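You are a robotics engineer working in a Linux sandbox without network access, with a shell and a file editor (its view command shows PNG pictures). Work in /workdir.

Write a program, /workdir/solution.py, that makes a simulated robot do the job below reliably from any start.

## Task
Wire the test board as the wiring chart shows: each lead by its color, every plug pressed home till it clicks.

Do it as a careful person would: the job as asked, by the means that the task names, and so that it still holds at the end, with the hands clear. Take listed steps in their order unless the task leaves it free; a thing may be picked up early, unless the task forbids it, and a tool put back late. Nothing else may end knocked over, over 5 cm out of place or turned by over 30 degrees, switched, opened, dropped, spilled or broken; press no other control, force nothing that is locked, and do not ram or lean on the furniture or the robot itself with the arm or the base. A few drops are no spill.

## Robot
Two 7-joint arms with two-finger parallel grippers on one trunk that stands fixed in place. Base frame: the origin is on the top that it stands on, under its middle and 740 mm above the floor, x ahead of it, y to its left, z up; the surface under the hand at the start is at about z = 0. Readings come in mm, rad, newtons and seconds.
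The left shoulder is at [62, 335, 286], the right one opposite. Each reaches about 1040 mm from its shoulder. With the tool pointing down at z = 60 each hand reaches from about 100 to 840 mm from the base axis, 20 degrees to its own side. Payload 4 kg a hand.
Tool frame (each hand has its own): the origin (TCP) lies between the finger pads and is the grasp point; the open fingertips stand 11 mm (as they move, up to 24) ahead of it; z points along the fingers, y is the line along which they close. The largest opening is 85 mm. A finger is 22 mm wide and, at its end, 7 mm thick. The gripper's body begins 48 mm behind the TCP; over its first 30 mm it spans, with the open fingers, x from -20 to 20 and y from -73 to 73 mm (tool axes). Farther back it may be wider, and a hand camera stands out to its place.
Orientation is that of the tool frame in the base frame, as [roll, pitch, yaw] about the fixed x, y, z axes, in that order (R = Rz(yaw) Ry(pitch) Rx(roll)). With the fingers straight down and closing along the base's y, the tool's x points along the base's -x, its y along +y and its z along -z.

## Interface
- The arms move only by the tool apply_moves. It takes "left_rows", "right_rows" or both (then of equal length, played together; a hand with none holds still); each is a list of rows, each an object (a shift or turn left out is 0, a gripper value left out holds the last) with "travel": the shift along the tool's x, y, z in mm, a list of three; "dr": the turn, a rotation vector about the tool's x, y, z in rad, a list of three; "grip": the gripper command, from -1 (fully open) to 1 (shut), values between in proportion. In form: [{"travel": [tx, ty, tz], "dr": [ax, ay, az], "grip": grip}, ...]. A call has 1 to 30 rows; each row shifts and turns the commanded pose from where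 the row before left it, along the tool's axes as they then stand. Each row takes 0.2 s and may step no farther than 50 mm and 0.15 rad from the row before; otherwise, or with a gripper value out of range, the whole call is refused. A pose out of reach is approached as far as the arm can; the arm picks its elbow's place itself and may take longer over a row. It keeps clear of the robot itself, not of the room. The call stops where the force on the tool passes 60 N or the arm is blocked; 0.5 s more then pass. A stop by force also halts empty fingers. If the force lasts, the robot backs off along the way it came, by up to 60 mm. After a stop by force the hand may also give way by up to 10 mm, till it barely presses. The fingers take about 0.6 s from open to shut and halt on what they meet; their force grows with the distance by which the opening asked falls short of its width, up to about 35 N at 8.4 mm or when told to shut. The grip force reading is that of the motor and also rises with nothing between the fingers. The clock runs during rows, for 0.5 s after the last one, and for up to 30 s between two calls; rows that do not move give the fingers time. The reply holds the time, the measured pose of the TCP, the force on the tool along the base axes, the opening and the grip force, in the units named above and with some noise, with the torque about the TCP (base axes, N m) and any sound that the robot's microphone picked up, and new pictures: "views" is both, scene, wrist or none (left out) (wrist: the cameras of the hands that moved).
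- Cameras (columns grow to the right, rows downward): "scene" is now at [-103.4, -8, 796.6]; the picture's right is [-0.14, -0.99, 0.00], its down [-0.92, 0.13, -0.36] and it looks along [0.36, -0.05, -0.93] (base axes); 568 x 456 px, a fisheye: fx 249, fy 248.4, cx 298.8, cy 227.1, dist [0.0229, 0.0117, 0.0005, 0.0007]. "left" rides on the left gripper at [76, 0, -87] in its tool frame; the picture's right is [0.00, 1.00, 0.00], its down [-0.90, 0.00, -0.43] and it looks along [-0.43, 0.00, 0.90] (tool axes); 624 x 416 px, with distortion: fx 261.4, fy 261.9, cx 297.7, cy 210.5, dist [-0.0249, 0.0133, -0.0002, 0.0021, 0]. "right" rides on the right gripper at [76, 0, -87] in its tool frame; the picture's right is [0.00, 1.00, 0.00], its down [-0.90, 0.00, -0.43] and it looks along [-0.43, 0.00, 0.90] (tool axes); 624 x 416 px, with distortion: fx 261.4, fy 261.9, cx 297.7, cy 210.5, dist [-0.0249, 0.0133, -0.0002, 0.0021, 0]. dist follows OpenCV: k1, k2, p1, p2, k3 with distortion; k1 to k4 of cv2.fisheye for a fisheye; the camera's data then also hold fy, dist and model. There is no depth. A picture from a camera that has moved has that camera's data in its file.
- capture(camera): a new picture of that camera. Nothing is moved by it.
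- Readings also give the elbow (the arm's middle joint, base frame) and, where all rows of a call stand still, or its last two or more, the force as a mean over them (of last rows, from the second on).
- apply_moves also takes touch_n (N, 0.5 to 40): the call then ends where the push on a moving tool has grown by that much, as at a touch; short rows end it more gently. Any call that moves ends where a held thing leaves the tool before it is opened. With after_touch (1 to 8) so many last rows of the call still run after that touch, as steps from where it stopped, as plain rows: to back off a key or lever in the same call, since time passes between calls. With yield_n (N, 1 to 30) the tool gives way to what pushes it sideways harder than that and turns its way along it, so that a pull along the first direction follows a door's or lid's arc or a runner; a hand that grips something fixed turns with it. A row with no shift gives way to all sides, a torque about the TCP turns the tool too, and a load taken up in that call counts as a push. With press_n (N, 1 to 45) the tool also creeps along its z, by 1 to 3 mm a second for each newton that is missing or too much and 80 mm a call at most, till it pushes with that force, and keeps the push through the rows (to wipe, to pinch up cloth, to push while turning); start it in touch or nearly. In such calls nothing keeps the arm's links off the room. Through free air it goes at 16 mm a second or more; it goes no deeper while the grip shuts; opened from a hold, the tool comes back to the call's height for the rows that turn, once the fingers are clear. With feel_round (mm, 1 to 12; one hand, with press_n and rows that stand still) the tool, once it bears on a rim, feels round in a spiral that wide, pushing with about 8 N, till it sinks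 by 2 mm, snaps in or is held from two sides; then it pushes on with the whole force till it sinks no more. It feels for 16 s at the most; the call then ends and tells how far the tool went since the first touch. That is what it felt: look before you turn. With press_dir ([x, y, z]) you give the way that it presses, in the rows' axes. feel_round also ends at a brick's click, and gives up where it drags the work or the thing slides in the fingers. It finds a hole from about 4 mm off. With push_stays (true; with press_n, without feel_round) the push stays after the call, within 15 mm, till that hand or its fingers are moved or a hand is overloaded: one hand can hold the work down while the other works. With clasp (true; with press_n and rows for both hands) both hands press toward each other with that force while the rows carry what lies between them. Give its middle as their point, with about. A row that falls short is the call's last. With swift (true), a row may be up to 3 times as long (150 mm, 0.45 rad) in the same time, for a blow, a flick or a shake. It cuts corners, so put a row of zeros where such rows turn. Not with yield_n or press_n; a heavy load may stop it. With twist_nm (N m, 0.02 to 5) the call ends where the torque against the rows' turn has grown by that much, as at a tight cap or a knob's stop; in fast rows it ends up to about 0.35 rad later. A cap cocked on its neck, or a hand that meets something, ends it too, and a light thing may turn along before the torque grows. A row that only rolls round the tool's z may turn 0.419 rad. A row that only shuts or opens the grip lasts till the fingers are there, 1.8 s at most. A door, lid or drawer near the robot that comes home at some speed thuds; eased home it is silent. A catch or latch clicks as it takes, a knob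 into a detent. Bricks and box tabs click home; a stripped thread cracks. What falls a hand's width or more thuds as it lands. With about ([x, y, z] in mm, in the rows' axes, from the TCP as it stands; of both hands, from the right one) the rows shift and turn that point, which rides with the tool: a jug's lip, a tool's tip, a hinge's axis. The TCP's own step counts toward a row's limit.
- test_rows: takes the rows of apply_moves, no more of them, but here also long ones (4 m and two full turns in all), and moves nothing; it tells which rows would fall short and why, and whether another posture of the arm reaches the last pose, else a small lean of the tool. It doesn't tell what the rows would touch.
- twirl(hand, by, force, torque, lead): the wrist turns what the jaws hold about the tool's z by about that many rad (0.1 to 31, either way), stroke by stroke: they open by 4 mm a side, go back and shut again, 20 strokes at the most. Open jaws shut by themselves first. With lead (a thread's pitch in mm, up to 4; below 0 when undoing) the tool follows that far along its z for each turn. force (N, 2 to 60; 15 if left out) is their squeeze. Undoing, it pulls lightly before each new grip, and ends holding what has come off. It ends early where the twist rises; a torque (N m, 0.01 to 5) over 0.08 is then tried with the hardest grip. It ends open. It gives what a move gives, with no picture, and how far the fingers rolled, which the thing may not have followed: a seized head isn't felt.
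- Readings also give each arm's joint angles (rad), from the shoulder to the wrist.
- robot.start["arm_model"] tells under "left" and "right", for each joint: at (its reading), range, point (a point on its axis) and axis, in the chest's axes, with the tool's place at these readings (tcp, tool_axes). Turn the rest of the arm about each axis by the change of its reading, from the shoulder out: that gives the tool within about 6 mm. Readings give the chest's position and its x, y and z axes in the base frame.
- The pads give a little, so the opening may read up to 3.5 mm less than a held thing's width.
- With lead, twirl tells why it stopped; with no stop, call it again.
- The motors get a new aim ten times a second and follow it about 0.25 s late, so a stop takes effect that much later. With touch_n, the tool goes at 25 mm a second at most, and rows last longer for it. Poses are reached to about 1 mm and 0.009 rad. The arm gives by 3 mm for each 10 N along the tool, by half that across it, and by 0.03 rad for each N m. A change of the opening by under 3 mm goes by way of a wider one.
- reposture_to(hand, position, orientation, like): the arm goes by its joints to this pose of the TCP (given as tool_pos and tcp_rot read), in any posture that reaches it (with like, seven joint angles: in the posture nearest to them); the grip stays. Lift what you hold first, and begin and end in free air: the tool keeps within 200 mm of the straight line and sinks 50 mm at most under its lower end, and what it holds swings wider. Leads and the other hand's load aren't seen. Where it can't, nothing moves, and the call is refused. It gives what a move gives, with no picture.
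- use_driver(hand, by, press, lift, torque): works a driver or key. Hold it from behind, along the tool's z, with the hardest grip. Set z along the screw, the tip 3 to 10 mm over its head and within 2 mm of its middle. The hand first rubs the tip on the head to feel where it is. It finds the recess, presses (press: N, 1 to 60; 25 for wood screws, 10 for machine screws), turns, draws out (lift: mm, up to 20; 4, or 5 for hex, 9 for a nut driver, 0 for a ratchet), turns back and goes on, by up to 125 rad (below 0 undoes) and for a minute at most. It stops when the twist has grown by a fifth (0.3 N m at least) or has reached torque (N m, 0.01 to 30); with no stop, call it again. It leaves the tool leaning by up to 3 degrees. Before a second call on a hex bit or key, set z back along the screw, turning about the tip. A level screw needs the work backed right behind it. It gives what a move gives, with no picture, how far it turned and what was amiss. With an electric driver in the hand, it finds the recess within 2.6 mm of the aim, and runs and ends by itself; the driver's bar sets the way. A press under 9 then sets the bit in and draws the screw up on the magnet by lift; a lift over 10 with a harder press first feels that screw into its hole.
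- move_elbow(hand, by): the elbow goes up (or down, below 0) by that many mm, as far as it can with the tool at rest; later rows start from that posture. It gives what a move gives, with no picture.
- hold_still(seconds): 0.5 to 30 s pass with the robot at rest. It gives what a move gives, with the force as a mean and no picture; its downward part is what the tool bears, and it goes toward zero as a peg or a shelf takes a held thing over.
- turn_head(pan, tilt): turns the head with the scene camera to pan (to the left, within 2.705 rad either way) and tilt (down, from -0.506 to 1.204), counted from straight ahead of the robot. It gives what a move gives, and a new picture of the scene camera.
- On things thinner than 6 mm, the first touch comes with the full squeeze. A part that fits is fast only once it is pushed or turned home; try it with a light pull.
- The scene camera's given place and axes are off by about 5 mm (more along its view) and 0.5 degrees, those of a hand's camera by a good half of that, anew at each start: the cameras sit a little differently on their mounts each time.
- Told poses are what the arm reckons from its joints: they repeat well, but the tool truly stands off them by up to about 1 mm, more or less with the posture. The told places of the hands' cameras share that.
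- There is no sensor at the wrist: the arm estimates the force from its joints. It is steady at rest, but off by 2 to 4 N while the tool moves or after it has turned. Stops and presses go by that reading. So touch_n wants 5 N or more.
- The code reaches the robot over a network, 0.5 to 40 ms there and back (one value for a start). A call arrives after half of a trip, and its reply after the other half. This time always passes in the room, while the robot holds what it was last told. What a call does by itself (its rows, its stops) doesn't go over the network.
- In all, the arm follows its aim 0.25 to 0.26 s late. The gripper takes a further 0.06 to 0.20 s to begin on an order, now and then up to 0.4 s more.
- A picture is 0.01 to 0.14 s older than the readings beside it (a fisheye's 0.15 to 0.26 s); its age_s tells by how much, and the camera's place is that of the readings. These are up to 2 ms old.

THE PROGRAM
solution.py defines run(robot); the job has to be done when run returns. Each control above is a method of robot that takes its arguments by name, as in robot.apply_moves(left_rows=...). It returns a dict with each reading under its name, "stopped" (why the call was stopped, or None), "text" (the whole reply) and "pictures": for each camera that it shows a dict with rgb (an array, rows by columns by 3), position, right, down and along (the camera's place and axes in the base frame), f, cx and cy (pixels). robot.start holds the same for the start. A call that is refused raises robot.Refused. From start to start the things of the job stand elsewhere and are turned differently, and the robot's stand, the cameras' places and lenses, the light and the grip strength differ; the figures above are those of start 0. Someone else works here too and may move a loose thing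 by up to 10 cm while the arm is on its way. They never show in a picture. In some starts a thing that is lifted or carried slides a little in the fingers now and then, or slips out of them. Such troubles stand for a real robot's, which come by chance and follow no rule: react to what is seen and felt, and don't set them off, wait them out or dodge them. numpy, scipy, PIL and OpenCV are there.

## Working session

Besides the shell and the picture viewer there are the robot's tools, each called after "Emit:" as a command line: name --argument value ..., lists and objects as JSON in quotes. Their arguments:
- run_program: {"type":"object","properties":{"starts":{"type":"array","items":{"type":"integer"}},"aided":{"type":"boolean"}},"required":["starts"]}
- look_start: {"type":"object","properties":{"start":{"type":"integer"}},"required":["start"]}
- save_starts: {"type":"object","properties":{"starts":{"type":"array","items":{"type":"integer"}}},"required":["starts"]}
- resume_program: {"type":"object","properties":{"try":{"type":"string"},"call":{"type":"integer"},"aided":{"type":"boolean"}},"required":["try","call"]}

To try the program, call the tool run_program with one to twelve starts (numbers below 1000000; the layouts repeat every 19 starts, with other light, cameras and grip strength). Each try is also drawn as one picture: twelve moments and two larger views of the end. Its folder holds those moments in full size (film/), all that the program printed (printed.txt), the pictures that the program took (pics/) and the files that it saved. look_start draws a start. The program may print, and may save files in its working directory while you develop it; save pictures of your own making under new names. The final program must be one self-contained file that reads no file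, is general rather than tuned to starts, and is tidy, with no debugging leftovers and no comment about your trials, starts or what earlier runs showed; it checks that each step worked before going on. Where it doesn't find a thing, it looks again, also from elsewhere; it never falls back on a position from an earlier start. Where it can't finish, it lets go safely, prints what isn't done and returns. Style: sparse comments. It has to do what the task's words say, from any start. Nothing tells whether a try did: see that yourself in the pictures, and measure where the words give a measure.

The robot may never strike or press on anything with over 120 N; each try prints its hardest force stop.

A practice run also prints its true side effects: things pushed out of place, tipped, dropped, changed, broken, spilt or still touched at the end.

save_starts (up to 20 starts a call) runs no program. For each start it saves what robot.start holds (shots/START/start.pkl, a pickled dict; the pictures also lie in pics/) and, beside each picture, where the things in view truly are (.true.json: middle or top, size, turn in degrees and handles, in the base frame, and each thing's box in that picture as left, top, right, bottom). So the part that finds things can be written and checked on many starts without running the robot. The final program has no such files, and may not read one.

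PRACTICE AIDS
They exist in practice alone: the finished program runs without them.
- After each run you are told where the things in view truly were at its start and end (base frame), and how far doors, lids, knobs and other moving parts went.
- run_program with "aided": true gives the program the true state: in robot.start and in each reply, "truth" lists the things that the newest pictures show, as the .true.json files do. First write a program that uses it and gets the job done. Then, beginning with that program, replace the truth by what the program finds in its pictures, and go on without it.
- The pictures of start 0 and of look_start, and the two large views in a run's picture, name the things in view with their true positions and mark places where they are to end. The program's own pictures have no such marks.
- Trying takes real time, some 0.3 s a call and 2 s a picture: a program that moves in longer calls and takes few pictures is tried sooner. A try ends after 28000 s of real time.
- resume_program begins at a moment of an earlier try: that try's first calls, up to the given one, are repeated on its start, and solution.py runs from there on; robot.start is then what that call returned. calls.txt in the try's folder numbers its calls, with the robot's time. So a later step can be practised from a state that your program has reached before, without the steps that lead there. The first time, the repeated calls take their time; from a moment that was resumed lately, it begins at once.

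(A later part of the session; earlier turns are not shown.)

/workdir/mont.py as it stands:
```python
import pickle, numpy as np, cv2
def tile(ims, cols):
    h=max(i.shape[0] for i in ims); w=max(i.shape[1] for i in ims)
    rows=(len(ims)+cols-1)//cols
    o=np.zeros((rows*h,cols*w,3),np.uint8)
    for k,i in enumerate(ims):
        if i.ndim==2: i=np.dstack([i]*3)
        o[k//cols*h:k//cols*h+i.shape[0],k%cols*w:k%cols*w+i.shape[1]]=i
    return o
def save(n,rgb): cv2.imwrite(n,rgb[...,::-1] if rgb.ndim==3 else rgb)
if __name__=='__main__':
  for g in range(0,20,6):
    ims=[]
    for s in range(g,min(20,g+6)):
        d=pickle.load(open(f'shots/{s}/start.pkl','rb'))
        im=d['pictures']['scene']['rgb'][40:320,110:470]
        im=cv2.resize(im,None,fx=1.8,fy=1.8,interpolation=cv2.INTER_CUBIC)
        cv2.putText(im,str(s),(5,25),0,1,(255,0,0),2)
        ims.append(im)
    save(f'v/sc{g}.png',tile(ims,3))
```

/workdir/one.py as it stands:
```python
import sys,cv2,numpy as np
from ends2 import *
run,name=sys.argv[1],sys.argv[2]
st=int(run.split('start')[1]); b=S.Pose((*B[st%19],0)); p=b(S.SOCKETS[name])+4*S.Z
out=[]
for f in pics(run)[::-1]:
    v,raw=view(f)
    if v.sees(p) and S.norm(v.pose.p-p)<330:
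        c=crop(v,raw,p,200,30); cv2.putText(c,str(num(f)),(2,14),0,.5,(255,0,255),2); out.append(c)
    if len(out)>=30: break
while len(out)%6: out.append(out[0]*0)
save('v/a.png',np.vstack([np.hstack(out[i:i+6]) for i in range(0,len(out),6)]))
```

```bash
cd /workdir && timeout 120 python3 ends2.py '055_*' && cp v/a.png v/ends055.png; timeout 100 python3 one.py runs/055_start479 'LEFT MOTOR' && cp v/a.png v/one479.png; cmp solution.py v/final055.py && cmp solution.py runs/055_start480/solution.py && echo same; grep -nE "open\(|truth|debug|pickle|imwrite" solution.py; grep -n "#" solution.py
```

```text
same
1200:    def open(self, gap):
1588:        arm.open(gap)
1648:        arm.open(gap)
1818:            arm.open(24)
1973:            arm.open(85)
16:PILLARS = [((60, y, 0), (60, y, 286), 55) for y in (-330, 330)]  # the arms' feet: two ends and a radius
18:# The board's parts, from its middle: x away from the robot, y to the left, z above the table.
30:HOUSINGS = [  # middle, size, height of the top; the last one is the bump switch with its button
35:# The chart, from the middle of its lower edge: y to the left, z up its face.
41:# A plug's frame: the origin in the middle of its body, x toward its tip, y across its width.
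51:SHUT = 1.5  # the opening of an idle hand, so that no cable gets between its fingers
120:FAULTS = (Trouble, Lost, ValueError, IndexError, cv2.error)  # the last three: nothing usable in a picture
123:# ---------------------------------------------------------------- arms and obstacles
314:# ---------------------------------------------------------------- pictures
325:        unclipped = 3 * rgb.max(2, keepdims=True) - 2 * rgb.mean(2, keepdims=True)  # a guess for overexposed channels
564:# ---------------------------------------------------------------- the chart
667:# ---------------------------------------------------------------- plugs
915:# ---------------------------------------------------------------- moving
947:        self.rest = self.rods()  # where this arm waits while the other one moves
949:        self.hold = self.tether = None  # the plug in the fingers, and where the other end of its lead is
950:        self.busy = False  # from opening the fingers for a lead until they have let go of it
1193:        if start.gap(self.aim)[0] > 1.5:  # easing off a push would feel like a pull
1214:# ---------------------------------------------------------------- planning a plug's way
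1289:        if name in ROUND_SOCKETS:  # the cable should drop beside the housing, not curl up on top of it
1402:# ---------------------------------------------------------------- the job
1412:        self.streak = dict.fromkeys(COLOURS, 0)  # setbacks since a lead's last click
1413:        self.seats = {}  # the hand's yaw and the kind of grip with which a plug went into each socket
1414:        self.firmer = 0.0  # squeeze added once a plug has fallen out of a loosened grip
1415:        self.balked = set()  # sockets into which no light push got the plug
1416:        self.proud = set()  # sockets in which a plug stands that has come unlatched
1417:        self.high = {}  # sockets whose plug only looks raised: true until it has been pressed again
1418:        self.above = {colour: set() for colour in COLOURS}  # leads seen to lie on each lead
1419:        self.misses, self.pinches = [], []  # where grasps failed, and where leads were towed from
1719:        gives = np.linspace(0.25, 0.08, len(arc)) * max(hold.slant - 52, 0)  # the arm gives way more to a plug that lies flatter
1785:            arm.slide(gap=19, wait=1)  # a fresh grip lets a skewed plug right itself
```

View /workdir/v/ends055.png

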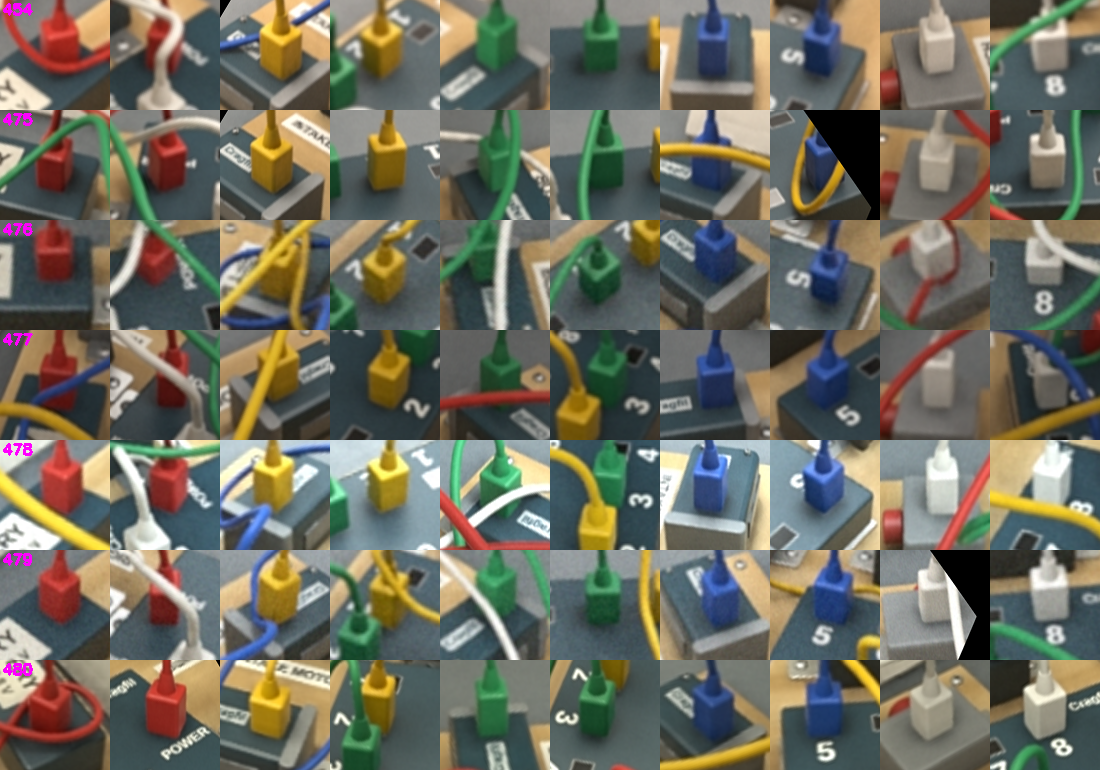

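View /workdir/v/one479.png

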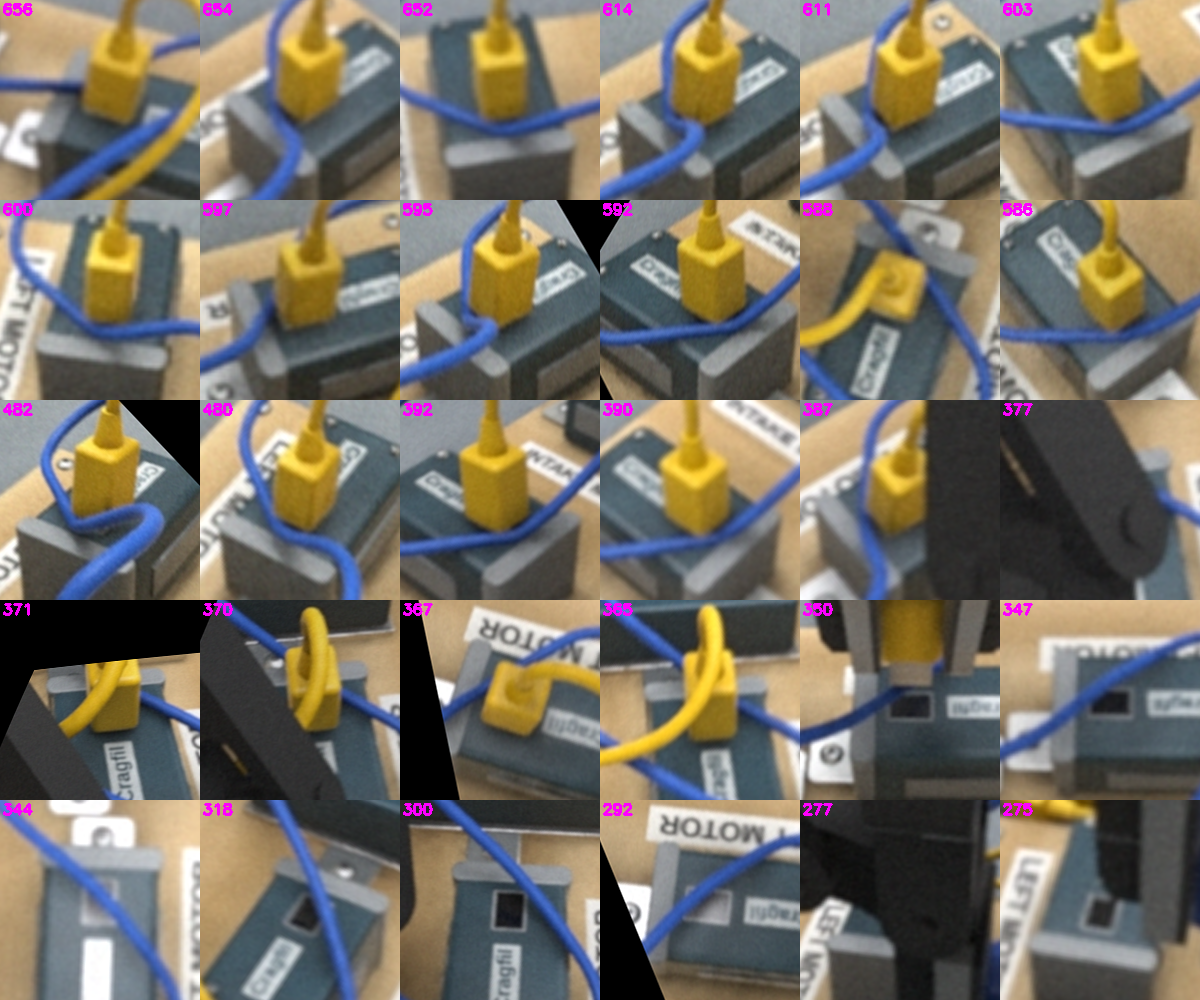

